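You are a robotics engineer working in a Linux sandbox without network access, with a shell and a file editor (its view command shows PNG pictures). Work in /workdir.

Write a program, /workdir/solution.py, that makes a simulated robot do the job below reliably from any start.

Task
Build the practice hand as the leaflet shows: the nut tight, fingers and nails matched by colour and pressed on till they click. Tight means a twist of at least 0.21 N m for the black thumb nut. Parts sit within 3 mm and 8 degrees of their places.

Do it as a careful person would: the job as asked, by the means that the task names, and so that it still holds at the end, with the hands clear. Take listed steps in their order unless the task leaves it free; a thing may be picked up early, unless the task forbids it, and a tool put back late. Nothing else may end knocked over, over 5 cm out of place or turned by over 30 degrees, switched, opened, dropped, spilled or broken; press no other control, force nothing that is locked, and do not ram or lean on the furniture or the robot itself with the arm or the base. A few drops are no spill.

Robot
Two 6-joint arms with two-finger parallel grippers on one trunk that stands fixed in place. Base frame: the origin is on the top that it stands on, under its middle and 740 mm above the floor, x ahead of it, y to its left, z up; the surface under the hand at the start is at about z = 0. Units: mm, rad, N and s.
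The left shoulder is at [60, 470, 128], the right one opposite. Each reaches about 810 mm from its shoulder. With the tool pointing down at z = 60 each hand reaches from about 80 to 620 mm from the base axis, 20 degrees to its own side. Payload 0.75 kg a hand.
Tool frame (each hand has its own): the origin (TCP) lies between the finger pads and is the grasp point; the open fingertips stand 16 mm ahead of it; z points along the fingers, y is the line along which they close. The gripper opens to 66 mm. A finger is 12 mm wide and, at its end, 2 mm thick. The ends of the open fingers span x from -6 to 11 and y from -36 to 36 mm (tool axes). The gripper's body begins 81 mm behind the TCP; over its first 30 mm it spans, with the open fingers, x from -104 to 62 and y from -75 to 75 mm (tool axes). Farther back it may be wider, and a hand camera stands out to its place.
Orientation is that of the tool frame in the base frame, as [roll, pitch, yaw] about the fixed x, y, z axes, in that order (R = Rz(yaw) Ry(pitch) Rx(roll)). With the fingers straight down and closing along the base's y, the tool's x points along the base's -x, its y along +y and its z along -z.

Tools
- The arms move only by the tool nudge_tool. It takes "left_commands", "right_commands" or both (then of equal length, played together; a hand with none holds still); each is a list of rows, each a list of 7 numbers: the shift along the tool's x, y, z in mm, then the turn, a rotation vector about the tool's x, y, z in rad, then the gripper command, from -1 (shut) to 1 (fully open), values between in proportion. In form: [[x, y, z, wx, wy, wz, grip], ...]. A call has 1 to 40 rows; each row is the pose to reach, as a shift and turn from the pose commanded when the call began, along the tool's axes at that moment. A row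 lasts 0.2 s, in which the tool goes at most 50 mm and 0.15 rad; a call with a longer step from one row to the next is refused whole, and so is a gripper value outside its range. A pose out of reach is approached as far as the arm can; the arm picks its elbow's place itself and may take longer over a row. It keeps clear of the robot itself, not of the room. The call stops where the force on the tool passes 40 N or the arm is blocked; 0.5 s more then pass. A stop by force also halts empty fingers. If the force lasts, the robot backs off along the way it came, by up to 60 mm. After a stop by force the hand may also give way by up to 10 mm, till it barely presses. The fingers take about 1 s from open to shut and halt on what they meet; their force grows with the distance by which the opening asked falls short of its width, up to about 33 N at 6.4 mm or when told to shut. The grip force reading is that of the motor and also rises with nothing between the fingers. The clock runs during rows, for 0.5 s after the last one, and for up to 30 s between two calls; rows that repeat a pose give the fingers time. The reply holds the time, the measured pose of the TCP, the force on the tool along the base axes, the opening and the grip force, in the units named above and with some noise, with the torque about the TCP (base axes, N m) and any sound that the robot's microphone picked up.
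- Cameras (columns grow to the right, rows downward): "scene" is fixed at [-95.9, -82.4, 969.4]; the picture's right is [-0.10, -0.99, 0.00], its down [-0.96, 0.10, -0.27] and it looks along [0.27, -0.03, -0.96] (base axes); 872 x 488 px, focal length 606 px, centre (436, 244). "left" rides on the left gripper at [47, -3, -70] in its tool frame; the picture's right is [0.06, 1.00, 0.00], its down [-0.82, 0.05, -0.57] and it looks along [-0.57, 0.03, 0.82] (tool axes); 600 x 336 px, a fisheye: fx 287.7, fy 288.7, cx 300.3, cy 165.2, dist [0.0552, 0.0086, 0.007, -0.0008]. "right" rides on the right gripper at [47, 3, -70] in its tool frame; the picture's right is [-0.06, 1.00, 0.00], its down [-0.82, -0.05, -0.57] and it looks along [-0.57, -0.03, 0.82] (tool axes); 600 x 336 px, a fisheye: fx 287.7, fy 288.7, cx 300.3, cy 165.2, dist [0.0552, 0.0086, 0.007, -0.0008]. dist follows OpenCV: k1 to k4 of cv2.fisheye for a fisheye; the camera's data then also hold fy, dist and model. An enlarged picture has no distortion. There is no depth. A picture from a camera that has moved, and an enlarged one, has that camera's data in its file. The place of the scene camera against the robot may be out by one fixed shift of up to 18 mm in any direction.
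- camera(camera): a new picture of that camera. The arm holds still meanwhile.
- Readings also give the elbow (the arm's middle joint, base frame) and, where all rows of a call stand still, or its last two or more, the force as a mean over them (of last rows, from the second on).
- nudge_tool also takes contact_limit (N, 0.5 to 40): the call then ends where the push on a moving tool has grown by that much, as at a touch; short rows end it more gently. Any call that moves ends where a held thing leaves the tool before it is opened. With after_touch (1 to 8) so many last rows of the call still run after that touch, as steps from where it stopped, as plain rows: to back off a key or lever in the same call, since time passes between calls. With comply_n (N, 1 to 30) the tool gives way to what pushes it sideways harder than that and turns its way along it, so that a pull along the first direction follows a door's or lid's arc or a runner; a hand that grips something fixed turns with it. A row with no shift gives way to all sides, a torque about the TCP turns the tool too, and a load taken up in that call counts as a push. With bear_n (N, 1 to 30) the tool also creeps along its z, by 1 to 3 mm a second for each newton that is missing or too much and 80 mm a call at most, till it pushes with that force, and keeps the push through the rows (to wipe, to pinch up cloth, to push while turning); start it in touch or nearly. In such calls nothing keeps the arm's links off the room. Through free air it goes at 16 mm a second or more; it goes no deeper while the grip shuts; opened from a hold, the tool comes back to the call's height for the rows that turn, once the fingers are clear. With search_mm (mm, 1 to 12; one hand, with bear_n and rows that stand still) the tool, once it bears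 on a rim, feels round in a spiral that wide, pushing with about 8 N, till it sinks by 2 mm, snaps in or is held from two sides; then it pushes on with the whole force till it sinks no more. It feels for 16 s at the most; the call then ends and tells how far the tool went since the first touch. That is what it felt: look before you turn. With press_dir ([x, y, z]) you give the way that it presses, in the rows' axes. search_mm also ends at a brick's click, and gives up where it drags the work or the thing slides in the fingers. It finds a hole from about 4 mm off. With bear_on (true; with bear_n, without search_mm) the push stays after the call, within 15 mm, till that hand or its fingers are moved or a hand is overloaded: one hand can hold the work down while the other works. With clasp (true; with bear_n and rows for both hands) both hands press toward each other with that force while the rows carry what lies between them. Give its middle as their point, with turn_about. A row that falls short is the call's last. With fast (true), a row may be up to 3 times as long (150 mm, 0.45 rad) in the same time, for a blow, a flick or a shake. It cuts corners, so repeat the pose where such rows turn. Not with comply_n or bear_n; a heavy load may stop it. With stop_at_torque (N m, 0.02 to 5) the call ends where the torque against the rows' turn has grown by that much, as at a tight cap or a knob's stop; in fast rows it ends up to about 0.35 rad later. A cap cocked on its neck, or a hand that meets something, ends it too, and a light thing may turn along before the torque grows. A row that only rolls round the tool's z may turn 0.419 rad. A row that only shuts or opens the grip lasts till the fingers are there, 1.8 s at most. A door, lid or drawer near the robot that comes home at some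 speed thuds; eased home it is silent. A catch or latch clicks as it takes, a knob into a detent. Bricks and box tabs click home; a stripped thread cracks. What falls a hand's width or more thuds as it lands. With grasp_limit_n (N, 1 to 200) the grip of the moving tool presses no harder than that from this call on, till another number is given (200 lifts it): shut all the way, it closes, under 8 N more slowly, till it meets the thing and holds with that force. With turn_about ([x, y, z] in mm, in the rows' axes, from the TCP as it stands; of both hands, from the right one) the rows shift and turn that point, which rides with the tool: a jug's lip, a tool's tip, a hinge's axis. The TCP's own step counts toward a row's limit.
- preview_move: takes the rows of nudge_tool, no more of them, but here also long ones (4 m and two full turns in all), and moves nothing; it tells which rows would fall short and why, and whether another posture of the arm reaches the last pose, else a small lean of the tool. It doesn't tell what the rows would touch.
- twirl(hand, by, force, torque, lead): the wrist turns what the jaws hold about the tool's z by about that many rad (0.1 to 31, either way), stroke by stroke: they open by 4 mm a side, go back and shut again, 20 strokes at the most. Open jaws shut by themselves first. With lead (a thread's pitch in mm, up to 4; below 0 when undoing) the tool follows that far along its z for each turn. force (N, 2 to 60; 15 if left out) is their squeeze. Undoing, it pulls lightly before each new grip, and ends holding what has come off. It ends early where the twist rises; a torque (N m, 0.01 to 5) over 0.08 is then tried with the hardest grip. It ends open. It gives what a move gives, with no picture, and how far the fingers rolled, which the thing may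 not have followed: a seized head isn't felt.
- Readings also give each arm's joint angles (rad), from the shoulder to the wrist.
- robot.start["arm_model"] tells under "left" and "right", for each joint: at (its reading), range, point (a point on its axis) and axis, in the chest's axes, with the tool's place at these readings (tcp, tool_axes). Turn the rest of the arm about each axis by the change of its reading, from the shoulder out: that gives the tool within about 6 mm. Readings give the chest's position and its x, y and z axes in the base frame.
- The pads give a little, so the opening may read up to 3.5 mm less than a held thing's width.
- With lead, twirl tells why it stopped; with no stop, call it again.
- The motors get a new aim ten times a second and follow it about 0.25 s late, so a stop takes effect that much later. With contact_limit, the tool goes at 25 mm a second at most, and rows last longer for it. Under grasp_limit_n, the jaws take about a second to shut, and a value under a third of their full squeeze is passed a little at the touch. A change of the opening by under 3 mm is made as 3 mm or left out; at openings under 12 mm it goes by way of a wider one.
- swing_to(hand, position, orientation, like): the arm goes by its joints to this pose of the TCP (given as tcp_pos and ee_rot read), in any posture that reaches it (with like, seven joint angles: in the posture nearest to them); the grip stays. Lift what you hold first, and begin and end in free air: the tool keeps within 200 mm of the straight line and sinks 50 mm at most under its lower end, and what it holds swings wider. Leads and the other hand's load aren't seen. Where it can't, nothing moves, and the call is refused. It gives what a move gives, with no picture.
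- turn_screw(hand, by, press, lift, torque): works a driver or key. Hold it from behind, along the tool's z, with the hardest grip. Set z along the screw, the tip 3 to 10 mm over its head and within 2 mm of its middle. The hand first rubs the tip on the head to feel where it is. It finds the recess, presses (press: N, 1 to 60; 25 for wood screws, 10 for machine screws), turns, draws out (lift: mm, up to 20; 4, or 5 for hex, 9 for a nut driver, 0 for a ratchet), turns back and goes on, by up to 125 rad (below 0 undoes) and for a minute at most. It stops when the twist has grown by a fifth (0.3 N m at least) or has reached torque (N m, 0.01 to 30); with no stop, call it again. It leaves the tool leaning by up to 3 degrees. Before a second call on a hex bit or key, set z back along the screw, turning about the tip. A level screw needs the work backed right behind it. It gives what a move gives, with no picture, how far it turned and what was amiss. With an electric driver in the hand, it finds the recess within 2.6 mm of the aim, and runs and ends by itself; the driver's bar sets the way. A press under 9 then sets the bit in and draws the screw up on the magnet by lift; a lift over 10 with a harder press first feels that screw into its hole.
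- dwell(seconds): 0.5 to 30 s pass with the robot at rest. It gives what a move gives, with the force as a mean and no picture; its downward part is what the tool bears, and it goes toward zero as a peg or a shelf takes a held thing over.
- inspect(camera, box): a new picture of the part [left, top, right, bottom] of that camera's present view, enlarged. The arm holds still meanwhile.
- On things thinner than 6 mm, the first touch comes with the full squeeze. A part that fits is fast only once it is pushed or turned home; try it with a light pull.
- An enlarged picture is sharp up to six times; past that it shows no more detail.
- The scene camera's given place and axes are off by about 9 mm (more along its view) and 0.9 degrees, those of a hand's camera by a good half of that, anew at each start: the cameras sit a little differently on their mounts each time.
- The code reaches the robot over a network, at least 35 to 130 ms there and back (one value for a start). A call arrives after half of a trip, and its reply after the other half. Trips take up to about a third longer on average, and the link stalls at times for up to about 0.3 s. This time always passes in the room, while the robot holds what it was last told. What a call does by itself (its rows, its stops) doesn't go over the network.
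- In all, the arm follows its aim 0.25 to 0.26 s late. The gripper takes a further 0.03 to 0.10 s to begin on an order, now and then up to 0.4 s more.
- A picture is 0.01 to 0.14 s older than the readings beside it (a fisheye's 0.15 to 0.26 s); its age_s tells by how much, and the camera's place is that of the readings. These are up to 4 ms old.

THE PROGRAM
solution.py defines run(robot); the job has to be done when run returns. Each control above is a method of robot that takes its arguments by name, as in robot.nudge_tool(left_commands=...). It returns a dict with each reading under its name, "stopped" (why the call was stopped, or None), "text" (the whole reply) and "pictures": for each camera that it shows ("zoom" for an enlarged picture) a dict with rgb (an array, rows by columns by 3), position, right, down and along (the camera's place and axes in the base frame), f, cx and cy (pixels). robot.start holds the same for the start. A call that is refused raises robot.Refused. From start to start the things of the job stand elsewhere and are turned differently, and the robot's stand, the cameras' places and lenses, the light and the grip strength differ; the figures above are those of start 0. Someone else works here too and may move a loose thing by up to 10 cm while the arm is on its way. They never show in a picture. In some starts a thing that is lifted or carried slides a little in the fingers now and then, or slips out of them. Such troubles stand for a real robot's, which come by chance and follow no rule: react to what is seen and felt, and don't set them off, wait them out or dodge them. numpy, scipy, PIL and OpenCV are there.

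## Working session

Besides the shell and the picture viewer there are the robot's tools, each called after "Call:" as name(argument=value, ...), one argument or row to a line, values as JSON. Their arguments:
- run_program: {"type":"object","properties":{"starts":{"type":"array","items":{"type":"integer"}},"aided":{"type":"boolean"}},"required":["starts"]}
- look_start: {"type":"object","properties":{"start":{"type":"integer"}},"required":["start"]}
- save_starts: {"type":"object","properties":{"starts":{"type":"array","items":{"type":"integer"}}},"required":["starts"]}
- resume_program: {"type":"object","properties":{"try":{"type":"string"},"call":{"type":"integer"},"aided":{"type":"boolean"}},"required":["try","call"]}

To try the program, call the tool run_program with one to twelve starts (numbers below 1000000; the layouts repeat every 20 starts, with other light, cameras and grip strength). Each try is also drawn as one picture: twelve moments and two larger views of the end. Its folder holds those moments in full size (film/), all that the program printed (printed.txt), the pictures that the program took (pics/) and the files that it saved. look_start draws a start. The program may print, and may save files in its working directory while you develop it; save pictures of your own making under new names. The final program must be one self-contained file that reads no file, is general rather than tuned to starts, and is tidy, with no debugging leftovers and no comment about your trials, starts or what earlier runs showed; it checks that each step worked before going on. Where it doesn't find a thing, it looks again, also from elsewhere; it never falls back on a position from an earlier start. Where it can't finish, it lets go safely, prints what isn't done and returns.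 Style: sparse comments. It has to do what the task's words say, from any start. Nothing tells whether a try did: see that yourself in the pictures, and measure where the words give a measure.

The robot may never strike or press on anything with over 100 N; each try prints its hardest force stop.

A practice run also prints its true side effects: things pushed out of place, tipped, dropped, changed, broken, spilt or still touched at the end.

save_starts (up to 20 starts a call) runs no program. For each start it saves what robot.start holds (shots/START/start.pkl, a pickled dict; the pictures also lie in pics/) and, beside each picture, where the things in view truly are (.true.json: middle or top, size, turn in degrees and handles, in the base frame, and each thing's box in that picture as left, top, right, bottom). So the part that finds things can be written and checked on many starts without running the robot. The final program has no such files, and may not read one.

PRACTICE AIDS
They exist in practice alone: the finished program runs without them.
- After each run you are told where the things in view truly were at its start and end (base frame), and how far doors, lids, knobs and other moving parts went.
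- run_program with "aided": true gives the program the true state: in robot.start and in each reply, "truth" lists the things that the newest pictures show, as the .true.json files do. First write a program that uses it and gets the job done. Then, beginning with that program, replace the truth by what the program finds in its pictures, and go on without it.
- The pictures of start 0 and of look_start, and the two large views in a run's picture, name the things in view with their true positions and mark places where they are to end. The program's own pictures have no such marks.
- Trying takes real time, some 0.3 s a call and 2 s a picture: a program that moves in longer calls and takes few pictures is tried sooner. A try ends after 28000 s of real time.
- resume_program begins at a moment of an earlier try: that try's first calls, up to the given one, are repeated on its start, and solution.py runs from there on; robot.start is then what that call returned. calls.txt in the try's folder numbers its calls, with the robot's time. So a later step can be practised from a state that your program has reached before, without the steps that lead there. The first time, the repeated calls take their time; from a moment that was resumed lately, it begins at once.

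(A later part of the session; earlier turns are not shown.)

```bash
cd /workdir; cut -c1-170 runs/022_start9/notes.txt | sed 's/ slack.*//; s/np.float64//g' | grep -v 'ov- \|^left_\|^chest\|^right_[je]\|settle'
```

```text
  ov1 search pink block (array([103.82, 260.86,  18.6 ]), (115.6), (0.3), (0.96))
  ov2 pink block d [-0.59  0.26 -0.12 -0.04 -0.12  0.02] sd [0.03 0.04 0.08] [0.27 0.2  0.06] {'edge': '119/119', 'hole': '49/56'}
gripped pink block 45.0 32.9 [-0.33 -0.91  0.22  0.13  0.08  0.02]
  ov3 pink block d [-1.15 -0.01  0.56 -0.06  0.41  0.09] sd [0.03 0.05 0.07] [0.32 0.2  0.06] {'edge': '97/97', 'hole': '46/56'}
  ov4 pink block d [-0.02 -0.03 -0.05 -0.09  0.07 -0.01] sd [0.03 0.05 0.07] [0.3  0.2  0.06] {'edge': '97/97', 'hole': '50/56'}
  ov5 asm d [-0.34  0.21 -0.18 -0.34  0.18  0.08] sd [0.1  0.1  0.21] [0.08 0.07 0.04] {'edge': '87/94', 'post': '81/81', 'top': '31/40', 'stud': '12/19'}
  ov6 pink block d [ 0.   -0.   -0.01  0.02 -0.03 -0.  ] sd [0.03 0.05 0.07] [0.3  0.2  0.06] {'edge': '97/97', 'hole': '52/56'}
  ov7 asm d [-0.83 -0.6   0.32  0.12 -0.28 -0.12] sd [0.07 0.06 0.17] [0.07 0.05 0.03] {'edge': '94/94', 'post': '96/100', 'top': '30/40', 'stud': '17/17'}
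   lower [ 0.01 -0.24 66.45] [ 1.3 -5.2  5.3] 0
   lower [-0.55 -0.22 55.96] [ 1.7  -4.9   4.53] 0
   lower [-0.55 -0.22 55.96] [ 1.7  -4.9   4.53] 0
   lower [-0.54 -0.73 46.72] [ 1.35 -5.13  4.87] 0
   lower [-0.77 -0.05 36.09] [ 1.32 -5.36  5.11] 0
   lower [-0.62 -0.13 26.38] [ 0.8  -4.68  4.25] 0
   lower [-0.77  0.08 16.86] [ 0.89 -4.75  4.7 ] 0
   lower [-0.44 -0.88  6.9 ] [ 0.76 -4.22  4.53] 0
   lower [ 0.34 -0.8   0.06] [  1.65 -11.12  11.1 ] 0
  ov8 asm d [-0.34  0.08  0.48  0.02 -0.19 -0.03] sd [0.04 0.04 0.1 ] [0.05 0.04 0.03] {'edge': '124/134', 'post': '122/150', 'top': '46/60', 'stud': '31/31', 'pin': '20/
  ov9 pink block d [ 0.41 -0.08  0.74  0.05  0.   -0.58] sd [0.03 0.06 0.1 ] [0.49 0.36 0.06] {'edge': '119/119', 'hole': '4/15'}
  ov10 search palm (array([268.52, 190.63,  19.33]), (1.3), (0.2), (0.95))
  ov11 palm d [-0.1  -0.19 -0.5   0.07  0.11 -0.09] sd [0.07 0.03 0.14] [0.09 0.08 0.03] {'hole': '56/56', 'edge': '66/113', 'peg': '103/115', 'tab': '87/88'}
gripped palm 49.7 32.8 [ 0.28  0.04  0.2  -0.1   0.25 -0.14]
  ov12 palm d [-1.82 -0.02 -0.13 -0.53  0.31  1.83] sd [0.11 0.06 0.26] [0.1  0.1  0.03] {'hole': '56/56', 'edge': '37/95', 'peg': '63/71', 'tab': '45/48'}
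  ov13 palm d [-0.01  0.01 -0.03 -0.01 -2.58 -0.57] sd [0.12 0.06 0.26] [0.1  0.09 0.03] {'hole': '54/56', 'edge': '39/100', 'peg': '60/67', 'tab': '31/44'}
  ov14 asm d [ 0.51 -0.25 -0.75  0.04  0.09 -0.05] sd [0.19 0.27 0.26] [0.1  0.09 0.07] {'edge': '92/92'}
  ov15 palm d [-0.02 -0.01 -0.01 -0.01 -0.07 -0.03] sd [0.13 0.06 0.27] [0.11 0.1  0.04] {'hole': '54/56', 'edge': '30/99', 'peg': '59/67', 'tab': '15/44'}
  ov16 asm d [-0.35 -0.08  0.64  0.08 -0.14 -0.04] sd [0.09 0.16 0.18] [0.08 0.05 0.07] {'edge': '82/92', 'stud': '6/8'}
   lower [-0.17  0.05 44.76] [ 2.7 -8.6  3.7] 0
   lower [ 0.02 -0.47 37.96] [ 1.32 -3.42  3.63] 0
   lower [ 0.02 -0.47 37.96] [ 1.32 -3.42  3.63] 0
   lower [-0.4  -0.89 31.04] [ 2.04 -4.99  3.88] 0
   lower [-0.61 -0.27 24.03] [ 1.43 -4.95  4.22] 0
   lower [-0.35 -0.93 17.12] [ 1.48 -4.24  4.73] 0
   lower [-0.76 -0.58  9.79] [ 1.86 -5.17  4.05] 0
   lower [-0.6  -0.35  2.77] [ 1.26 -5.04  3.71] 0
   lower [ 0.29 -0.85 -0.37] [ 2.14 -8.9   9.69] 0
  ov17 asm d [-0.12  0.5   0.19 -0.11  0.14  0.11] sd [0.06 0.04 0.13] [0.06 0.04 0.03] {'edge': '137/148', 'post': '85/86', 'top': '27/40', 'stud': '31/31', 'pin': '3/25
  ov18 palm d [ 0.57  0.07  0.58  0.01 -0.02 -0.66] sd [0.08 0.03 0.15] [0.1  0.09 0.03] {'hole': '41/41', 'edge': '67/125', 'peg': '114/118', 'tab': '112/113'}
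  ov19 search washer (array([228.7 , 104.73,  17.85]), (2.1), (0.0), (1.0))
  ov20 washer d [-0.54 -0.3  -0.85 -0.01  0.   -0.25] sd [0.04 0.03 0.27] [0.4  0.39 1.27] {'edge': '60/60', 'hole': '26/26'}
gripped washer 21.2 16.2 [ 0.27 -1.32  0.52  0.   -0.13 -0.28]
  ov21 washer d [ 0.21 -0.    1.5  -0.32  0.01 -0.19] sd [0.09 0.08 0.36] [2.13 2.15 2.09] {'edge': '39/39', 'hole': '26/26'}
  ov22 washer d [-0.   -0.03  0.22 -0.08  0.05 -0.04] sd [0.11 0.1  0.31] [1.67 1.67 1.65] {'edge': '39/39', 'hole': '25/26'}
  ov23 asm d [ 0.46 -0.28 -0.43 -0.09  0.1   0.04] sd [0.06 0.05 0.16] [0.08 0.05 0.04] {'edge': '116/151', 'post': '44/44', 'top': '10/20', 'stud': '21/25', 'pin': '25/2
  ov24 washer d [ 0.01  0.    0.05 -0.06 -0.19 -0.02] sd [0.12 0.11 0.31] [1.66 1.65 1.65] {'edge': '39/39', 'hole': '26/26'}
  ov25 asm d [-0.2   0.12  0.02  0.03 -0.05 -0.01] sd [0.05 0.05 0.15] [0.08 0.05 0.04] {'edge': '117/152', 'post': '44/44', 'top': '10/20', 'stud': '25/25', 'pin': '25/2
   lower [-0.26  0.14 21.74] [ 1.8 -3.8  4.2] 0
   lower [-0.3  -0.35 12.47] [ 2.01 -5.07  5.22] 0
   lower [-0.3  -0.35 12.47] [ 2.01 -5.07  5.22] 0
   lower [-0.14 -0.8   5.96] [  3.39 -13.2   12.64] 0
   lower [ 0.28 -1.32  5.8 ] [  1.82 -12.07  17.34] 0
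  ov26 asm d [ 0.37 -0.41  0.75  0.19 -0.09 -0.07] sd [0.04 0.05 0.13] [0.08 0.04 0.03] {'edge': '141/190', 'post': '70/70', 'top': '22/33', 'stud': '31/31', 'pin': '6/25
  ov27 washer d [ 0.32 -0.04  2.33 -0.11  0.53  0.21] sd [0.04 0.04 0.37] [1.87 1.85 1.6 ] {'edge': '57/57', 'hole': '9/9'}
  ov28 search thumb nut (array([158.02, 101.49,  16.08]), (31.1), (0.2), (0.77))
  ov29 thumb nut d [ 0.34  0.37  0.08  0.2  -0.06  0.11] sd [0.05 0.1  0.16] [0.26 0.3  0.54] {'edge': '43/82', 'face': '45/46', 'hole': '26/26'}
gripped thumb nut 28.8 33.1 [-1.1  -0.19  0.33  0.21 -0.04  0.01]
  ov30 thumb nut d [ 0.05  0.07  2.61 -0.14 -0.14 -0.03] sd [0.12 0.31 0.38] [0.53 0.46 0.8 ] {'edge': '25/50', 'face': '30/32', 'hole': '25/26'}
held [-1.07  0.07 17.7 ] [-1.01  0.04  2.7 ]
  ov31 thumb nut d [-0.03  0.05  0.06  0.03 -0.05  0.03] sd [0.12 0.3  0.35] [0.48 0.44 0.74] {'edge': '25/50', 'face': '31/32', 'hole': '26/26'}
  ov32 asm d [ 0.79  1.07 -0.14  0.15  0.13  0.09] sd [0.06 0.07 0.15] [0.07 0.06 0.02] {'edge': '202/259', 'post': '94/94', 'top': '29/33', 'pin': '25/25', 'hole': '19/3
  ov33 thumb nut d [-0.01  0.01  0.02  0.04  0.06 -0.05] sd [0.12 0.3  0.35] [0.48 0.44 0.73] {'edge': '25/50', 'face': '32/32', 'hole': '25/26'}
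  ov34 asm d [-0.38  0.19 -0.26 -0.03  0.03  0.  ] sd [0.06 0.07 0.12] [0.06 0.06 0.02] {'edge': '187/231', 'post': '74/74', 'top': '17/17', 'pin': '25/25', 'hole': '14/2
   lower [-0.43  0.25 21.64] [1.6 4.2 4.1] 0
   lower [ 0.29 -0.37 13.07] [1.21 3.7  4.94] 0
   lower [0.   0.15 8.77] [ 2.7   6.33 15.27] 0
   lower [0.1  0.19 8.71] [ 2.56  5.94 18.59] 0
   lower [0.14 0.34 8.72] [ 1.    2.62 21.93] 1
t: 396.9
right_tcp_pos: [318.7, -43.3, 87.2]
right_force: [-3.9, -5.6, 1.0]
right_mean force: [-5.95, -9.07, -0.76]
right_torque: [0.21, -0.02, 0.0]
right_width: 65.9
right_grasp_force: 0.1
fingers rolled: 2.67
strokes: 5
[ 0.03 -2.42 11.18]
t: 466.2
right_tcp_pos: [319.3, -42.0, 90.3]
right_force: [-0.8, -1.5, 1.7]
right_mean force: [-0.94, -0.76, 1.96]
right_torque: [0.08, 0.05, 0.02]
right_width: 65.9
right_grasp_force: 0.0
fingers rolled: 2.217
strokes: 4
[-0.11 -1.17 14.34]
  ov35 thumb nut d [ -0.89   0.82  -7.78  -0.23   0.05 -15.39] sd [0.13 0.17 0.19] [0.37 0.36 0.65] {'edge': '40/82', 'face': '46/46', 'hole': '22/26'}
```

```bash
cd /workdir/src; ls -la; wc -l *.py; cat mk.sh; cat geo.py arm.py
```

```text
total 124
drwxr-xr-x  2 agent agent  4096 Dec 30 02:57 .
drwxr-xr-x 10 agent agent  4096 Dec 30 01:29 ..
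-rw-r--r--  1 agent agent 10509 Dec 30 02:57 arm.py
-rw-r--r--  1 agent agent  4744 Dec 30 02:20 dbg.py
-rw-r--r--  1 agent agent  6088 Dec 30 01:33 find.py
-rw-r--r--  1 agent agent  2284 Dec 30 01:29 geo.py
-rw-r--r--  1 agent agent 13366 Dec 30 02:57 job.py
-rw-r--r--  1 agent agent   129 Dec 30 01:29 lib.py
-rwxr-xr-x  1 agent agent   148 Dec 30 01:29 mk.sh
-rw-r--r--  1 agent agent  8141 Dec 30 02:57 parts.py
-rw-r--r--  1 agent agent  1797 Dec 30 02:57 t_all.py
-rw-r--r--  1 agent agent  1342 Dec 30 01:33 t_blk.py
-rw-r--r--  1 agent agent   597 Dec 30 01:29 t_cal.py
-rw-r--r--  1 agent agent  1443 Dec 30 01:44 t_id.py
-rw-r--r--  1 agent agent  1091 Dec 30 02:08 t_id2.py
-rw-r--r--  1 agent agent  1608 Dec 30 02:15 t_id3.py
-rw-r--r--  1 agent agent   791 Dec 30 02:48 t_nut.py
-rw-r--r--  1 agent agent  1315 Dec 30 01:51 t_palm.py
-rw-r--r--  1 agent agent   583 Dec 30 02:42 t_palm2.py
-rw-r--r--  1 agent agent 14622 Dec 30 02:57 vision.py
  216 arm.py
   75 dbg.py
  132 find.py
  109 geo.py
  252 job.py
    2 lib.py
  140 parts.py
   30 t_all.py
   28 t_blk.py
   10 t_cal.py
   19 t_id.py
   17 t_id2.py
   26 t_id3.py
   13 t_nut.py
   28 t_palm.py
    9 t_palm2.py
  324 vision.py
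 1430 total
#!/bin/bash
cd /workdir/src; cat geo.py vision.py parts.py arm.py find.py job.py dbg.py "$1" > ../solution.py; python3 -m py_compile ../solution.py
import cv2
import numpy as np
from scipy.optimize import least_squares
from scipy.spatial import ConvexHull
from scipy.spatial.transform import Rotation as Rot

# ---------------------------------------------------------------- geometry

DEG = np.pi / 180


def rotv(v):
    return Rot.from_rotvec(v).as_matrix()


def logr(R):
    return Rot.from_matrix(R).as_rotvec()


def rx(a):
    return rotv([a, 0, 0])


def ry(a):
    return rotv([0, a, 0])


def rz(a):
    return rotv([0, 0, a])


def pose(R=np.eye(3), p=(0, 0, 0)):
    T = np.eye(4)
    T[:3, :3], T[:3, 3] = R, p
    return T


def shift(x=0., y=0., z=0.):
    return pose(p=(x, y, z))


def flat(x, y, z, yaw=0.):
    return pose(rz(yaw), (x, y, z))


def inv(T):
    return pose(T[:3, :3].T, -T[:3, :3].T @ T[:3, 3])


def apply(T, P):
    return np.asarray(P, float) @ T[:3, :3].T + T[:3, 3]


def twist(v):
    return pose(rotv(v[3:]), v[:3])


def untwist(T):
    return np.r_[T[:3, 3], logr(T[:3, :3])]


def yaw_of(T):
    return np.arctan2(T[1, 0] - T[0, 1], T[0, 0] + T[1, 1])


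def tilt_of(T):
    return np.arccos(np.clip(T[2, 2], -1, 1))


def wrap(a):
    return (a + np.pi) % (2 * np.pi) - np.pi


def norm(v):
    return float(np.linalg.norm(v))


def unit(v):
    v = np.asarray(v, float)
    return v / np.maximum(np.linalg.norm(v, axis=-1, keepdims=True), 1e-12)


def ring(x, y, z, r, n=24, phase=0.):
    a = phase + np.arange(n) * 2 * np.pi / n
    return np.c_[x + r * np.cos(a), y + r * np.sin(a), np.full(n, z)]


def rect(x, y, z, length, width, r=0., n=4):
    out = []
    for k, (sx, sy) in enumerate(((1, 1), (-1, 1), (-1, -1), (1, -1))):
        for a in (k + np.linspace(0, 1, n + 1 if r else 1)) * np.pi / 2:
            out.append([x + sx * (length / 2 - r) + r * np.cos(a), y + sy * (width / 2 - r) + r * np.sin(a), z])
    return np.array(out)


def prism(outline, z):
    return np.vstack([outline, np.c_[outline[:, :2], np.full(len(outline), z)]])


def section(x, width, z0, z1, power, y=0.):
    a = (np.arange(20) + .5) * np.pi / 10
    c, s = (np.sign(v) * np.abs(v) ** power for v in (np.cos(a), np.sin(a)))
    return np.c_[np.full(20, x), y + width / 2 * c, (z0 + z1) / 2 + (z1 - z0) / 2 * s]


def turned(R, about):
    return pose(R, np.asarray(about, float) - R @ about)


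# ---------------------------------------------------------------- the arms

DOWN = pose(np.diag([-1., 1, -1]))
TIP = np.array([2.8, 0, 16])
UPPER, FORE, HAND, CROOK = np.hypot(60, 300), 300, 200, np.arctan2(60, 300)
LOW = np.array([-3.0, -1.75, .45, -1.5, .15, -3.0])
HIGH = np.array([3.0, 1.19, 3.05, 1.5, 2.17, 3.0])


class Trouble(Exception):
    pass


def forward(q, jacobian=False):
    """The tool's pose from the shoulder."""
    R, p, axes, points = np.eye(3), np.zeros(3), [], []
    for angle, axis, link in zip(q, (2, 1, 1, 2, 1, 2), ((0, 0, 0), (60, 0, 300), (0, 0, FORE), (0, 0, 0), (0, 0, 0), (0, 0, HAND))):
        axes.append(R[:, axis])
        points.append(p)
        c, s = np.cos(angle), np.sin(angle)
        R = R @ ([[c, -s, 0], [s, c, 0], [0, 0, 1]] if axis == 2 else [[c, 0, s], [0, 1, 0], [-s, 0, c]])
        p = p + R @ link
    return np.vstack([np.cross(axes, p - np.array(points)).T, np.array(axes).T]) if jacobian else pose(R, p)


def inverse(T):
    x, y, z = T[:3, 3] - HAND * T[:3, 2]
    bend = np.arccos(np.clip((x * x + y * y + z * z - UPPER ** 2 - FORE ** 2) / (2 * UPPER * FORE), -1, 1))
    waist, elbow = np.arctan2(y, x), bend + CROOK
    shoulder = np.arctan2(np.hypot(x, y), z) - np.arctan2(FORE * np.sin(bend), UPPER + FORE * np.cos(bend)) - CROOK
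    M = (rz(waist) @ ry(shoulder + elbow)).T @ T[:3, :3]
    return np.array([waist, shoulder, elbow, np.arctan2(M[1, 2], M[0, 2]), np.arccos(np.clip(M[2, 2], -1, 1)),
                     np.arctan2(M[2, 1], -M[2, 0])])


def down(x, y, z, yaw=0., lean=0.):
    """Tool pose with the fingertips at x, y, z; at yaw 0 the camera is on the -x side, and lean lowers it."""
    return flat(x, y, z, yaw) @ pose(ry(-lean)) @ DOWN @ shift(*-TIP)


class Arm:
    """q: motor angles as read; aim: as commanded. base, offset and mount turn them into true poses."""

    def __init__(self, robot, name):
        self.robot, self.name, self.side = robot, name, 1 if name == "left" else -1
        self.shoulder = shift(60, 470 * self.side, 128)
        self.lens = robot.start["pictures"][name]
        self.given_mount = pose(ry(-35.08 * DEG) @ rz(np.pi / 2), (47, -2.7 * self.side, -70))
        self.given_mount[:3, :3] = rz(-3.425 * DEG * self.side) @ self.given_mount[:3, :3]
        self.base, self.offset, self.mount = self.shoulder, np.zeros(6), self.given_mount
        self.slack = np.array([[-2.5, -34, -15, -3, -4, -4], [2.5, -4, 0, 3, 8, 4]]) / 1000
        self.take(robot.start)
        self.aim, self.lead, self.adrift, self.grip, self.squeeze = self.q, np.zeros(6), True, self.width / 33 - 1, 200

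    def take(self, reply):
        R = Rot.from_euler("xyz", reply[self.name + "_ee_rot"]).as_matrix()
        self.q = inverse(inv(self.shoulder) @ pose(R, reply[self.name + "_tcp_pos"]))
        self.width = reply[self.name + "_width"]
        self.force = np.array(reply.get(self.name + "_mean force", reply[self.name + "_force"]))
        self.torque = np.array(reply[self.name + "_torque"])
        self.reply = reply
        return reply

    def pose_at(self, q):
        return self.base @ forward(q + self.offset)

    @property
    def tool(self):
        return self.pose_at(self.q)

    @property
    def tip(self):
        return apply(self.tool, TIP)

    def solve(self, T):
        q = inverse(inv(self.base) @ T) - self.offset
        q[5] = wrap(q[5])
        if min(abs(q[5]), abs(self.q[5])) > 2.93:
            q[5] = self.q[5] + wrap(q[5] - self.q[5])
        return np.clip(q, LOW - .01, HIGH + .01)

    def margin(self, T, roll=0.):
        """How far (rad) the joints stay from their limits at this pose, if the roll may be that far off."""
        q = inverse(inv(self.base) @ T) - self.offset
        q[5] = max(abs(wrap(q[5])) - roll, 0)
        return min(np.minimum(q - LOW, HIGH - q).min(), q[2] + self.offset[2] - LOW[2])

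    def send(self, path, **options):
        back = inv(forward(self.aim))
        rows = [[*untwist(back @ forward(q)).tolist(), float(self.grip)] for q in path]
        reply = self.take(self.robot.nudge_tool(**{self.name + "_commands": rows}, **options))
        self.aim = np.array(path[-1])
        if reply["stopped"] or "out of reach" in reply["text"] or "bear_n" in options:
            self.lose_aim()
        return reply

    def lose_aim(self):
        self.aim, self.adrift = self.q + self.slack.mean(0), True

    def resync(self):
        """After a stop the commanded pose is unknown; a swing to where the tool is sets it anew."""
        if self.adrift:
            aim = np.clip(self.q + self.slack.mean(0), -3.04, 3.04)
            T = self.shoulder @ forward(aim)
            like = np.insert(aim * ([-1, 1, 1, -1, 1, -1] if self.side > 0 else 1), 2, 0)
            try:
                self.take(self.robot.swing_to(hand=self.name, position=T[:3, 3].tolist(), like=like.tolist(),
                                              orientation=Rot.from_matrix(T[:3, :3]).as_euler("xyz").tolist()))
                self.aim, self.adrift = aim, False
            except self.robot.Refused:
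                pass

    def line(self, start, T, speed):
        """Motor angles, a row each, that take the fingertips straight to T; the roll stays within its range."""
        A, goal = self.pose_at(start), self.solve(T)
        a, b = apply(A, TIP), apply(T, TIP)
        n = int(1.5 * max(norm(b - a) / speed, np.abs(goal - start).max() / .09, norm(logr(A[:3, :3].T @ T[:3, :3])) / .11)) + 1
        path = []
        for s in np.arange(1, n) / n:
            s = s * s * (3 - 2 * s)
            z = unit(A[:3, 2] * (1 - s) + T[:3, 2] * s)
            x = unit(np.cross([0, 1, .01], z))
            q = self.solve(pose(np.c_[x, np.cross(z, x), z], a * (1 - s) + b * s - TIP[2] * z))
            path.append(np.r_[q[:5], start[5] * (1 - s) + goal[5] * s])
        return path + [goal]

    def play(self, path, **options):
        rows, last = [], self.aim
        for q in path:
            step = untwist(inv(forward(last)) @ forward(q))
            n = int(max(norm(step[:3]) / 45, norm(step[3:]) / .14)) + 1
            rows += [last + (q - last) * k / n for k in range(1, n + 1)]
            last = q
        for k in range(0, len(rows), 40):
            reply = self.send(rows[k:k + 40], **options)
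            if reply["stopped"]:
                break
        return reply

    def move(self, *poses, speed=36., hold=1, free=True):
        """Through the poses; each joint's command runs ahead by its friction, which moves in free air measure."""
        path = [self.q]
        for T in poses:
            path += self.line(path[-1], T, speed)
        path = np.array(path)
        lag, aims = np.clip(self.aim - self.q, *self.slack), []
        for step, q in zip(np.diff(path, axis=0), path[1:]):
            lag = np.clip(lag + 2 * step, *self.slack)
            aims.append(q + lag)
        reply = self.play(aims + aims[-1:] * hold)
        if free and hold and not self.adrift:
            late = path[-1] - path[max(len(path) - 5, 0)]
            self.learn(np.where(np.abs(late) > .02, np.sign(late), 0))
        return not reply["stopped"]

    def learn(self, way):
        surprise = np.clip(self.aim - self.q - np.where(way > 0, self.slack[1], self.slack[0]), -PLAY, PLAY) * np.abs(way)
        self.slack = self.slack + surprise * np.where([way < 0, way > 0], .5, .3)
        width = np.clip(self.slack[1] - self.slack[0], .6 * PLAY, 1.6 * PLAY)
        self.slack = np.where(way > 0, [self.slack[1] - width, self.slack[1]], [self.slack[0], self.slack[0] + width])

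    def miss(self, T, point=TIP):
        """How far a point of the tool is beside its place at T, and how far above it."""
        e = apply(self.tool, point) - apply(T, point)
        return norm(e[:2]), e[2]

    def settle(self, T, point=TIP, within=1., rise=12., tries=12):
        """The joints move in jerks, so the tool comes down on T again and again until it stands well."""
        goal = self.solve(T)
        back = self.solve(shift(z=rise) @ T) - goal
        way = np.where(back < 0, 1, -1)
        back -= .003 * way
        for k in range(tries):
            near, far = np.where(way > 0, self.slack[::-1], self.slack)
            path = [goal + back + lag for lag in (far, far, (near + far) / 2)]
            if self.play(path + [goal + near + back * s for s in (1, .8, .6, .4, .2, 0, 0)])["stopped"]:
                return False
            self.lead = near
            self.learn(way)
            side, height = self.miss(T, point)
            if side < within * (1 + k / 8) and abs(height) < 2.5 and norm(logr(T[:3, :3].T @ self.tool[:3, :3])) < .7 * DEG:
                return True
        return False

    def sink(self, *poses, speed=2.5, **options):
        """Goes on from where it settled, with the same lead in each joint."""
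        path = [self.aim - self.lead]
        for T in poses:
            change = self.solve(T) - path[-1]
            n = int(max(norm(apply(T, TIP) - apply(self.pose_at(path[-1]), TIP)) / speed, np.abs(change).max() / .03)) + 1
            path += [path[-1] + change * k / n for k in range(1, n + 1)]
        return not self.play([q + self.lead for q in path[1:] + path[-1:]], **options)["stopped"]

    def press(self, direction, force, search=0):
        """Pushes along a direction with so many newtons; with search, feels round for a way in."""
        options = {"search_mm": search} if search else {}
        along = self.pose_at(self.aim)[:3, :3].T @ direction
        return self.send([self.aim] * (3 if search else 12), bear_n=force, press_dir=along.tolist(), **options)

    def jaws_to(self, width, squeeze=None):
        self.grip = float(np.clip(width / 33 - 1, -1, 1))
        options = {} if squeeze in (None, self.squeeze) else {"grasp_limit_n": squeeze}
        self.squeeze = squeeze or self.squeeze
        self.send([self.aim] * 3, **options)

    def look(self, *regions, wide=False):
        """An enlarged picture for each set of points; q follows what the picture's own reading says."""
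        boxes = [fisheye_box(self.lens, apply(inv(self.tool @ self.mount), P)) for P in regions] + [[0, 0, 600, 336]] * wide
        shots = [self.robot.inspect(camera=self.name, box=box)["pictures"]["zoom"] for box in boxes]
        self.q = inverse(inv(self.shoulder) @ camera_pose(shots[0]) @ inv(self.given_mount))
        return View([Picture(p) for p in shots], self.tool @ self.mount, [(jaws(self.width, None), self.tool)])


PLAY = np.array([5, 30, 15, 6, 12, 8]) / 1000
```

```bash
cd /workdir/src; cat job.py; cat dbg.py; cat t_all.py
```

```text
# ---------------------------------------------------------------- the job

class Job:
    def __init__(self, robot):
        self.robot = robot
        self.left, self.right = Arm(robot, "left"), Arm(robot, "right")
        self.scene_lens = robot.start["pictures"]["scene"]
        self.scene_cam = camera_pose(self.scene_lens)
        self.at, self.built = {}, {PLATE: np.eye(4)}

    # ------------------------------------------------------------ looking

    def park(self, arm):
        arm.resync()
        x, y, z = arm.tip
        rest = down(310, 420 * arm.side, 230)
        if norm(arm.tip - apply(rest, TIP)) > 30:
            arm.move(*[shift(z=150 - z) @ arm.tool] * int(z < 120), rest)

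    def scene(self, *areas):
        c, pictures = self.scene_lens, []
        size = np.array(c["rgb"].shape[1::-1])
        for x0, x1, y0, y1 in areas:
            X = apply(inv(self.scene_cam), [[x, y, 15] for x in (x0, x1) for y in (y0, y1)])
            p = np.clip(X[:, :2] / X[:, 2:] * c["f"] + [c["cx"], c["cy"]], 0, size)
            if np.ptp(p, axis=0).min() > 10:
                box = [int(k) for k in (*p.min(0), *p.max(0))]
                pictures.append(Picture(self.robot.inspect(camera="scene", box=box)["pictures"]["zoom"]))
        return View(pictures, self.scene_cam)

    def find_plate(self):
        view = self.scene((40, 460, -330, 290))
        grid = np.mgrid[130:360:8, -160:130:8, -40:41:4].reshape(3, -1).T
        found = search_plate(view, np.array([flat(x, y, 0, a * DEG) @ shift(84.5) for x, y, a in grid]))
        if PLATE.match(found) < .4:
            raise Trouble("the plate was not found")
        x, y = apply(found.T, PLATE.middle)[:2]
        view = self.scene((x - 135, x + 135, y - 120, y + 120))
        found = fit([view], PLATE.features, found.T, (20, 20, 20, .7, .7, 5), 3, levelled(found.T, PLATE.middle), PLATE.middle)
        eye, middle = self.scene_cam[:3, 3], apply(found.T, PLATE.middle)
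        middle = eye + (middle - eye) * (PLATE.middle[2] - eye[2]) / (middle[2] - eye[2])
        self.at[PLATE] = flat(*middle, yaw_of(found.T)) @ shift(*-PLATE.middle)
        self.scene_cam = self.at[PLATE] @ inv(found.T) @ self.scene_cam

    def calibrate(self, arm):
        plate, sightings, mount = self.at[PLATE], [], None
        arm.jaws_to(30)
        stations = {"right": ((-90, -70, 170, 50, -15), (-110, -170, 110, 90, 0), (-130, -10, 120, -10, -10),
                              (-20, -50, 125, 100, 0), (-170, -90, 130, 30, 0), (-100, -40, 150, -60, -15)),
                    "left": ((-90, 100, 170, -60, -15), (-170, 170, 110, -50, 0), (-30, 170, 120, -120, 0),
                             (-60, 50, 130, 0, 20), (-110, 120, 140, -90, 10), (-120, 70, 150, 0, -15))}
        for x, y, z, yaw, lean in stations[arm.name]:
            arm.move(plate @ down(x, y, z, yaw * DEG, lean * DEG))
            if mount is None:
                if not calibrate_camera(arm):
                    continue
                mount = arm.mount
            view = arm.look(around(PLATE, plate, 8 if sightings else 45))
            errors = scatter((4, 4, 4, 1, 1, 1), 500) if sightings else scatter((16, 16, 14, 4, 4, 3), 8000)
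            found = search_plate(view, view.cam @ errors @ inv(view.cam) @ plate)
            if PLATE.match(found) > GOOD and found.count() > 100:
                sightings.append((arm.q, plate @ inv(found.T) @ view.cam))
                calibrate_joints(arm, sightings, mount)
            if len(sightings) == 4:
                break
        self.park(arm)
        if len(sightings) < 2:
            raise Trouble(f"the {arm.name} camera could not make out the jaws and the plate")
        arm.sightings = sightings

    def survey(self, parts):
        for arm in (self.left, self.right):
            self.park(arm)
        view = self.scene(*[(x, x + 265, y, y + 470) for x in (-30, 205) for y in (-470, -40)])
        for part in parts:
            found = search(view, part, (-20, 440, -450, 420), floor_of(part), self.in_use(part))
            if found:
                self.at[part] = found.T

    def in_use(self, part):
        """Places where a look-alike of the part is already fitted."""
        kind = FINGERS if part in FINGERS else ()
        return [(apply(self.at[PLATE] @ T, p.middle), 15) for p, T in self.built.items() if p in kind and p is not part]

    def things(self, *apart):
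        loose = [(p.features, T) for p, T in self.at.items() if p not in self.built and p not in apart]
        return loose + [(p.features, self.at[PLATE] @ T) for p, T in self.built.items() if p not in apart]

    def assembly(self):
        return [f.moved(T) for p, T in self.built.items() for f in p.features]

    # ------------------------------------------------------------ moving

    def room(self, arm, T, width, *apart):
        """Clearance of the gripper at T: 1 is ample, 0 is touching."""
        tips = [(x, s * (width / 2 + y), z) for s in (-1, 1) for x, y, z in JAW_POINTS]
        P = apply(T, np.vstack([tips, BODY_POINTS]))
        x, y, z = apply(arm.shoulder @ inv(arm.base), P).T
        gap = np.min([(395 + .66 * z - x) / 1.2, np.hypot(x, y) - np.where(z < 30, 55, 35),
                      np.hypot(x - 60, np.abs(y) - 470) - np.where(z < 35, 125, 80)], axis=0)
        gap[len(tips):] = np.minimum(gap[len(tips):], P[len(tips):, 2] - BOARD_TOP)
        for feats, U in self.things(*apart):
            local = apply(inv(U), P)
            for f in feats:
                if f.solid:
                    gap = np.minimum(gap, (local @ f.planes[:, :3].T + f.planes[:, 3]).max(1))
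        return min(gap[:len(tips)].min() / 4, gap[len(tips):].min() / 20, 1)

    def travel(self, arm, T, height):
        """Up, across with the fingertips at least at height, and down to T."""
        a, b = arm.tip, apply(T, TIP)
        if norm((a - b)[:2]) < 15 and norm(logr(arm.tool[:3, :3].T @ T[:3, :3])) < .25:
            return arm.move(T)
        if a[2] < height - 3:
            arm.move(shift(z=height - a[2]) @ arm.tool, hold=0)
        arm.resync()
        return arm.move(*[shift(z=height - b[2]) @ T] * int(b[2] < height - 3), T)

    # ------------------------------------------------------------ picking up

    def choose_grip(self, arm, part, options, opening):
        """options: the tool's pose in the part's frame, the part's pose where it is to go, and a cost."""
        def worth(option):
            grip, goal, cost = option
            T = self.at[part] @ grip
            reach = min(arm.margin(T, .22), arm.margin(shift(z=60) @ T, .22), arm.margin(goal @ grip),
                        arm.margin(shift(z=max(35, 95 - goal[2, 3])) @ goal @ grip))
            room = min(self.room(arm, T, opening, part), self.room(arm, goal @ grip, opening, *self.at) + .5)
            return min(reach / .12, room) - cost - .3 * tilt_of(T @ DOWN)
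        return max(options, key=worth)[:2]

    def look_for(self, arm, part, margin):
        x, y, _ = apply(self.at[part], part.middle)
        view, r = arm.look(around(part, self.at[part], margin)), part.size + margin
        found = search(view, part, (x - r, x + r, y - r, y + r), floor_of(part), self.in_use(part))
        if found and part.match(found) > GOOD:
            self.at[part] = found.T
            return True
        return False

    def pick(self, arm, part, options, width, opening, squeeze=200):
        """Takes the part up; gives its pose in the tool's frame and the goal that goes with the grip."""
        for attempt in range(6):
            arm.jaws_to(opening, squeeze)
            grip, goal = self.choose_grip(arm, part, options, opening)
            self.travel(arm, shift(z=60) @ self.at[part] @ grip, 110)
            if not self.look_for(arm, part, 14):
                self.survey([part])
                continue
            grip, goal = self.choose_grip(arm, part, options, opening)
            self.travel(arm, shift(z=16) @ self.at[part] @ grip, 70)
            found = refind(arm.look(around(part, self.at[part], 3)), part.features, self.at[part],
                           (1.5, 1.5, 1.5, .4, .4, 1.5), part.middle, part.match)
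            if part.match(found) < GOOD:
                continue
            self.at[part] = found.T
            self.descend(arm, arm.pose_at(arm.solve(found.T @ grip)))
            off = untwist(inv(arm.tool) @ found.T @ grip)
            held = twist(off * [1, 0, 1, 0, 1, 0]) @ inv(grip)
            arm.jaws_to(0)
            note('gripped', part.name, arm.width, arm.reply[arm.name + '_grasp_force'], off / np.repeat([1, DEG], 3))
            arm.move(shift(z=25) @ arm.tool, speed=10, free=False)
            held = self.in_hand(arm, part, held, (1.5, 1.5, 1.5, 3, 3, 3))
            return held, goal
        raise Trouble(f"the {part.name} could not be picked up")

    def descend(self, arm, T):
        """Down on T from well over it, in ever smaller steps, so as not to pass it."""
        arm.settle(shift(z=5) @ T, within=.7)
        for _ in range(12):
            height = arm.miss(T)[1]
            if height < .7:
                break
            arm.sink(shift(z=-max(.7 * height, 1)) @ arm.pose_at(arm.aim - arm.lead))

    def in_hand(self, arm, part, held, sigma, view=None):
        view = view or arm.look(around(part, arm.tool @ held, 4))
        found = refind(view, part.features, arm.tool @ held, sigma, apply(inv(held), TIP), part.match)
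        return inv(arm.tool) @ found.T

    # ------------------------------------------------------------ putting on

    def sight(self, arm, part, held, spot):
        """Measures both the held part and the assembly; gives the part's pose in the tool's frame."""
        view = arm.look(around(part, arm.tool @ held, 4), ball(apply(self.at[PLATE], spot), 22), wide=True)
        held = self.in_hand(arm, part, held, (1, 1, 1, 2, 2, 2), view)
        found = refind(view.behind([(part.features, arm.tool @ held)]), self.assembly(), self.at[PLATE],
                       (2, 2, 1.5, .4, .4, .6), spot)
        self.at[PLATE] = found.T
        return held

    def line_up(self, arm, part, held, home, mouth, rise):
        """Hovers with the part's opening, which meets the assembly at mouth, rise mm over its seat."""
        for height, within in ((10, None), (3.5, 1), (3.5, .45)):
            seat = self.at[PLATE] @ home @ inv(held)
            point = apply(held @ inv(home), np.subtract(mouth, (0, 0, rise)))
            if within:
                arm.settle(shift(z=rise + height) @ seat, point, within)
            else:
                self.travel(arm, shift(z=rise + height) @ seat, 112)
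            if within != .45:
                held = self.sight(arm, part, held, mouth)
        return held, seat, point

    def lower(self, arm, seat, point, until, patience):
        """Down toward the seat with a light push; where it catches, it is wriggled so many times."""
        trim, stalls, last = np.zeros(2), 0, np.inf
        while True:
            e = apply(arm.tool, point) - apply(seat, point)
            note('   lower', e, arm.force, stalls)
            stalls = stalls + 1 if e[2] > last - 1.5 else 0
            if e[2] < until + 2.5 * bool(stalls) or stalls > patience + 1 or arm.adrift:
                return e[2]
            trim, last = np.clip(trim - .5 * e[:2], -3, 3), e[2]
            T = shift(*trim, e[2] - 10 - 4 * min(stalls, 1)) @ seat
            wriggle = [turned(rz(1.5 * DEG * d[0]), apply(T, point)) @ shift(*d) @ T
                       for d in ring(0, 0, 0, min(stalls, 3), 6, stalls)] if stalls > 1 else []
            arm.sink(T, *wriggle, T)

    def verify(self, arm, part, home):
        """Looks from above whether the part sits at home."""
        spot = apply(home, part.middle)
        view = arm.look(around(part, self.at[PLATE] @ home, 8), ball(apply(self.at[PLATE], spot), 70), wide=True)
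        self.at[PLATE] = refind(view.behind([(part.features, self.at[PLATE] @ home)]), self.assembly(), self.at[PLATE],
                                (2, 2, 1.5, .4, .4, .6), spot).T
        found = refind(view.behind(self.things(part)), part.features, self.at[PLATE] @ home, (1, 1, 2, 2, 2, 2), part.middle)
        self.built[part] = inv(self.at[PLATE]) @ found.T

    def stack(self, arm, part, options, width, opening, squeeze=200):
        held, goal = self.pick(arm, part, options, width, opening, squeeze)
        home = inv(self.at[PLATE]) @ goal
        rise = STUD_TOP - home[2, 3]
        for attempt in range(5):
            held, seat, point = self.line_up(arm, part, held, home, (0, 0, STUD_TOP), rise)
            if self.lower(arm, seat, point, rise - 3, 0) < rise - 3:
                break
        self.lower(arm, seat, point, 4.5 if part is WASHER else 1.5, 4)
        arm.jaws_to(opening)
        arm.move(shift(z=50) @ arm.tool, free=False)
        self.verify(arm, part, home)


def floor_of(part):
    return NAIL_STAND if part in NAILS else 16 if part is WASHER else BOARD_TOP


JAW_POINTS = [(x + k * dx, y + k * dy, 16 - 10 * k) for x, dx in ((-2.7, -3.6), (2.8, 0), (8.4, 1.7)) for y, dy in ((0, 1), (1.6, 4.5))
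              for k in (0, .5, 1, 2, 3)] + [(x, 42, -32) for x in (-23, 26)]
BODY_POINTS = [(x, s * y, z) for s in (-1, 1) for x, y, z in
               ((-40, 75, -81), (30, 75, -81), (-104, 25, -81), (-104, 25, -125), (-70, 25, -81), (66, 22, -58), (70, 22, -100))]


import pickle, time, os
class Rec:
    def __init__(s, robot):
        s.r, s.start, s.Refused, s.log, s.n = robot, robot.start, robot.Refused, [], 0
        s.log.append(('start', {}, {k: v for k, v in robot.start.items() if k != 'pictures'}))
        s.log[0][2]['pictures'] = {k: {a: b for a, b in p.items() if a != 'rgb'} for k, p in robot.start['pictures'].items()}
        s.pics = 0
    def __getattr__(s, name):
        def call(**k):
            s.n += 1
            try: r = getattr(s.r, name)(**k)
            except s.Refused as e:
                print('REFUSED', s.n, name, str(e)[:200]); s.log.append((name, k, str(e))); raise
            o = {a: b for a, b in r.items() if a != 'pictures'}
            if r.get('pictures'):
                s.pics += 1
                o['pictures'] = {a: dict({c: d for c, d in p.items() if c != 'rgb'}, n=s.pics) for a, p in r['pictures'].items()}
            s.log.append((name, k, o))
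            if r.get('stopped'): print('STOP', s.n, name, r['stopped'][:110])
            odd = [l for l in r['text'].split('\n') if name not in ('inspect', 'camera') and not l.startswith(('t:', 'left_', 'right_', 'chest')) and 'joints allow' not in l and not l.startswith(('stops so far', 'stopped in row'))]
            if odd: print('  #', s.n, name, ' / '.join(odd)[:400])
            return r
        return call
    def save(s): pickle.dump(s.log, open('log.pkl', 'wb'))
np.set_printoptions(precision=2, suppress=True, linewidth=200)
ALL = [PLATE, BLOCK, PALM, WASHER, NUT] + FINGERS + NAILS
def checkpoint(job, tag):
    n = job.robot.n + getattr(job, 'n0', 0)
    st = dict(arms={a.name: {k: v for k, v in vars(a).items() if k not in ('robot', 'lens', 'reply', 'part')} for a in (job.left, job.right)},
              scene_cam=job.scene_cam, at={p.name: T for p, T in job.at.items()}, built={p.name: T for p, T in job.built.items()},
              scene_lens=dict(job.scene_lens), lens={a.name: {k: v for k, v in a.lens.items() if k != 'rgb'} for a in (job.left, job.right)}, n=n)
    pickle.dump(st, open(f'st_{tag}.pkl', 'wb')); print(f'== {tag} call {n} cpu {time.process_time():.0f}')
def restore(robot, path):
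    st = pickle.load(open(path, 'rb')); by = {p.name: p for p in ALL}
    robot.start = dict(robot.start, pictures=dict(st['lens'], scene=st['scene_lens']))
    for a in st['arms']:
        if a + '_tcp_pos' not in robot.start:
            robot.start.update({k: v for k, v in robot.r.dwell(seconds=.5).items() if k != 'pictures'}); robot.n += 1
    job = Job(robot); job.n0 = st['n']; job.scene_cam = st['scene_cam']
    for a in (job.left, job.right): vars(a).update(st['arms'][a.name])
    job.at = {by[k]: v for k, v in st['at'].items()}; job.built = {by[k]: v for k, v in st['built'].items()}
    return job
VIEWS = [0]
def show(view, things, tag):
    ims = []
    for pic in view.pictures[:3]:
        im = np.ascontiguousarray(np.clip(np.exp(pic.log) - 12, 0, 255).astype(np.uint8))
        for feats, T in things:
            S = sample_edges(view, feats, T, .4); p = pic.project(apply(inv(view.cam) @ T, S[:, :3]))
            for q in p[pic.shows(p, 0)]: cv2.circle(im, (int(q[0] * 16), int(q[1] * 16)), 16, (0, 255, 255), -1, cv2.LINE_AA, 4)
        ims.append(im)
    VIEWS[0] += 1; os.makedirs('ov', exist_ok=True)
    cv2.imwrite(f'ov/{VIEWS[0]:03d}_{tag.replace(" ", "_")}.jpg', np.hstack(ims)[:, :, ::-1]); return VIEWS[0]
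def u6(T): return untwist(T) / np.repeat([1, DEG], 3)
def note(*a): print(*a, file=open('notes.txt', 'a'))
_refind, _search = refind, search
def refind(view, feats, T, sigma, pivot=(0, 0, 0), *a, **k):
    r = _refind(view, feats, T, sigma, pivot, *a, **k)
    name = next((p.name for p in ALL if p.features is feats), 'asm'); n = show(view, [(feats, r.T)], name)
    note(f'  ov{n} {name} d', u6(inv(T @ shift(*pivot)) @ r.T @ shift(*pivot)), 'sd', r.spread(pivot), np.sqrt(np.diag(r.cov))[3:] / DEG, {str(x): f'{r.count(x)}/{(r.names == x).sum()}' for x in dict.fromkeys(r.names)})
    return r
def search(view, part, *a, **k):
    r = _search(view, part, *a, **k)
    n = show(view, [(part.features, r.T)] if r else [], part.name) if view.pictures[0].size[0] == 600 else '-'
    note(f'  ov{n} search {part.name}', r and (apply(r.T, part.middle), round(yaw_of(r.T) / DEG, 1), round(tilt_of(r.T) / DEG, 1), round(part.match(r), 2)))
    return r
_settle = Arm.settle
def settle(s, T, point=TIP, *a, **k):
    n = s.robot.n; ok = _settle(s, T, point, *a, **k)
    note('  settle', ok, s.robot.n - n, np.array(s.miss(T, point)), logr(s.tool[:3, :3] @ T[:3, :3].T) / DEG, 'slack', (s.slack * 1000).round().astype(int).tolist()); return ok
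Arm.settle = settle
def run(robot):
    robot = Rec(robot)
    try: test(robot)
    finally: robot.save()
def step_start(job):
    for arm in (job.left, job.right): job.park(arm)
    job.find_plate()
    for arm in (job.left, job.right): job.calibrate(arm)
    job.survey([BLOCK, PALM, WASHER, NUT] + FINGERS + NAILS)
def step_block(job):
    job.stack(job.left, BLOCK, [(flat(0,0,0,f) @ down(0,0,8,np.pi,-25*DEG), job.at[PLATE] @ BLOCK.home @ flat(0,0,0,f), 0) for f in (0, np.pi)], 46, 66)
def step_palm(job):
    job.stack(job.left, PALM, [(down(9,0,6,np.pi,-25*DEG), job.at[PLATE] @ PALM.home, 0)], 50, 66)
def step_washer(job):
    job.at[WASHER] = levelled(job.at[WASHER], (0,0,0)) @ flat(0,0,0,yaw_of(job.at[PLATE]) - yaw_of(job.at[WASHER]))
    job.stack(job.left, WASHER, [(down(0,0,-.7,np.pi,-25*DEG), job.at[PLATE] @ WASHER.home, 0)], 22, 34, 15)
def test(robot):
    job = Job(robot)
    for f in (step_start, step_block, step_palm, step_washer):
        f(job); checkpoint(job, f.__name__[5:])
    arm = job.right; job.park(job.left)
    opts = [(flat(0,0,0,a*DEG) @ down(-TIP[0],0,4), job.at[PLATE] @ NUT.home @ flat(0,0,0,(60-a)*DEG), 0) for a in range(15,360,30)]
    held, goal = job.pick(arm, NUT, opts, 29, 44)
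    note('held', apply(held, (0,0,0)), apply(held, (0,0,15)))
    home = inv(job.at[PLATE]) @ goal
    held, seat, point = job.line_up(arm, NUT, held, home, (0,0,STUD_TOP), 18)
    checkpoint(job, 'hover'); pickle.dump((held, home), open('held.pkl','wb'))
    job.lower(arm, seat, point, 1, 0)
    checkpoint(job, 'on')
    for k in range(2):
        arm.take(robot.twirl(hand='right', by=6, lead=1.25, force=20, torque=.3)); arm.lose_aim()
        note(arm.reply['text']); note(apply(arm.tool, point) - apply(seat, point))
    view = arm.look(ball(apply(job.at[PLATE], (0,0,80)), 25))
    r = refind(view, NUT.features, job.at[PLATE] @ shift(z=15) @ home, (1,1,3,2,2,20))
```

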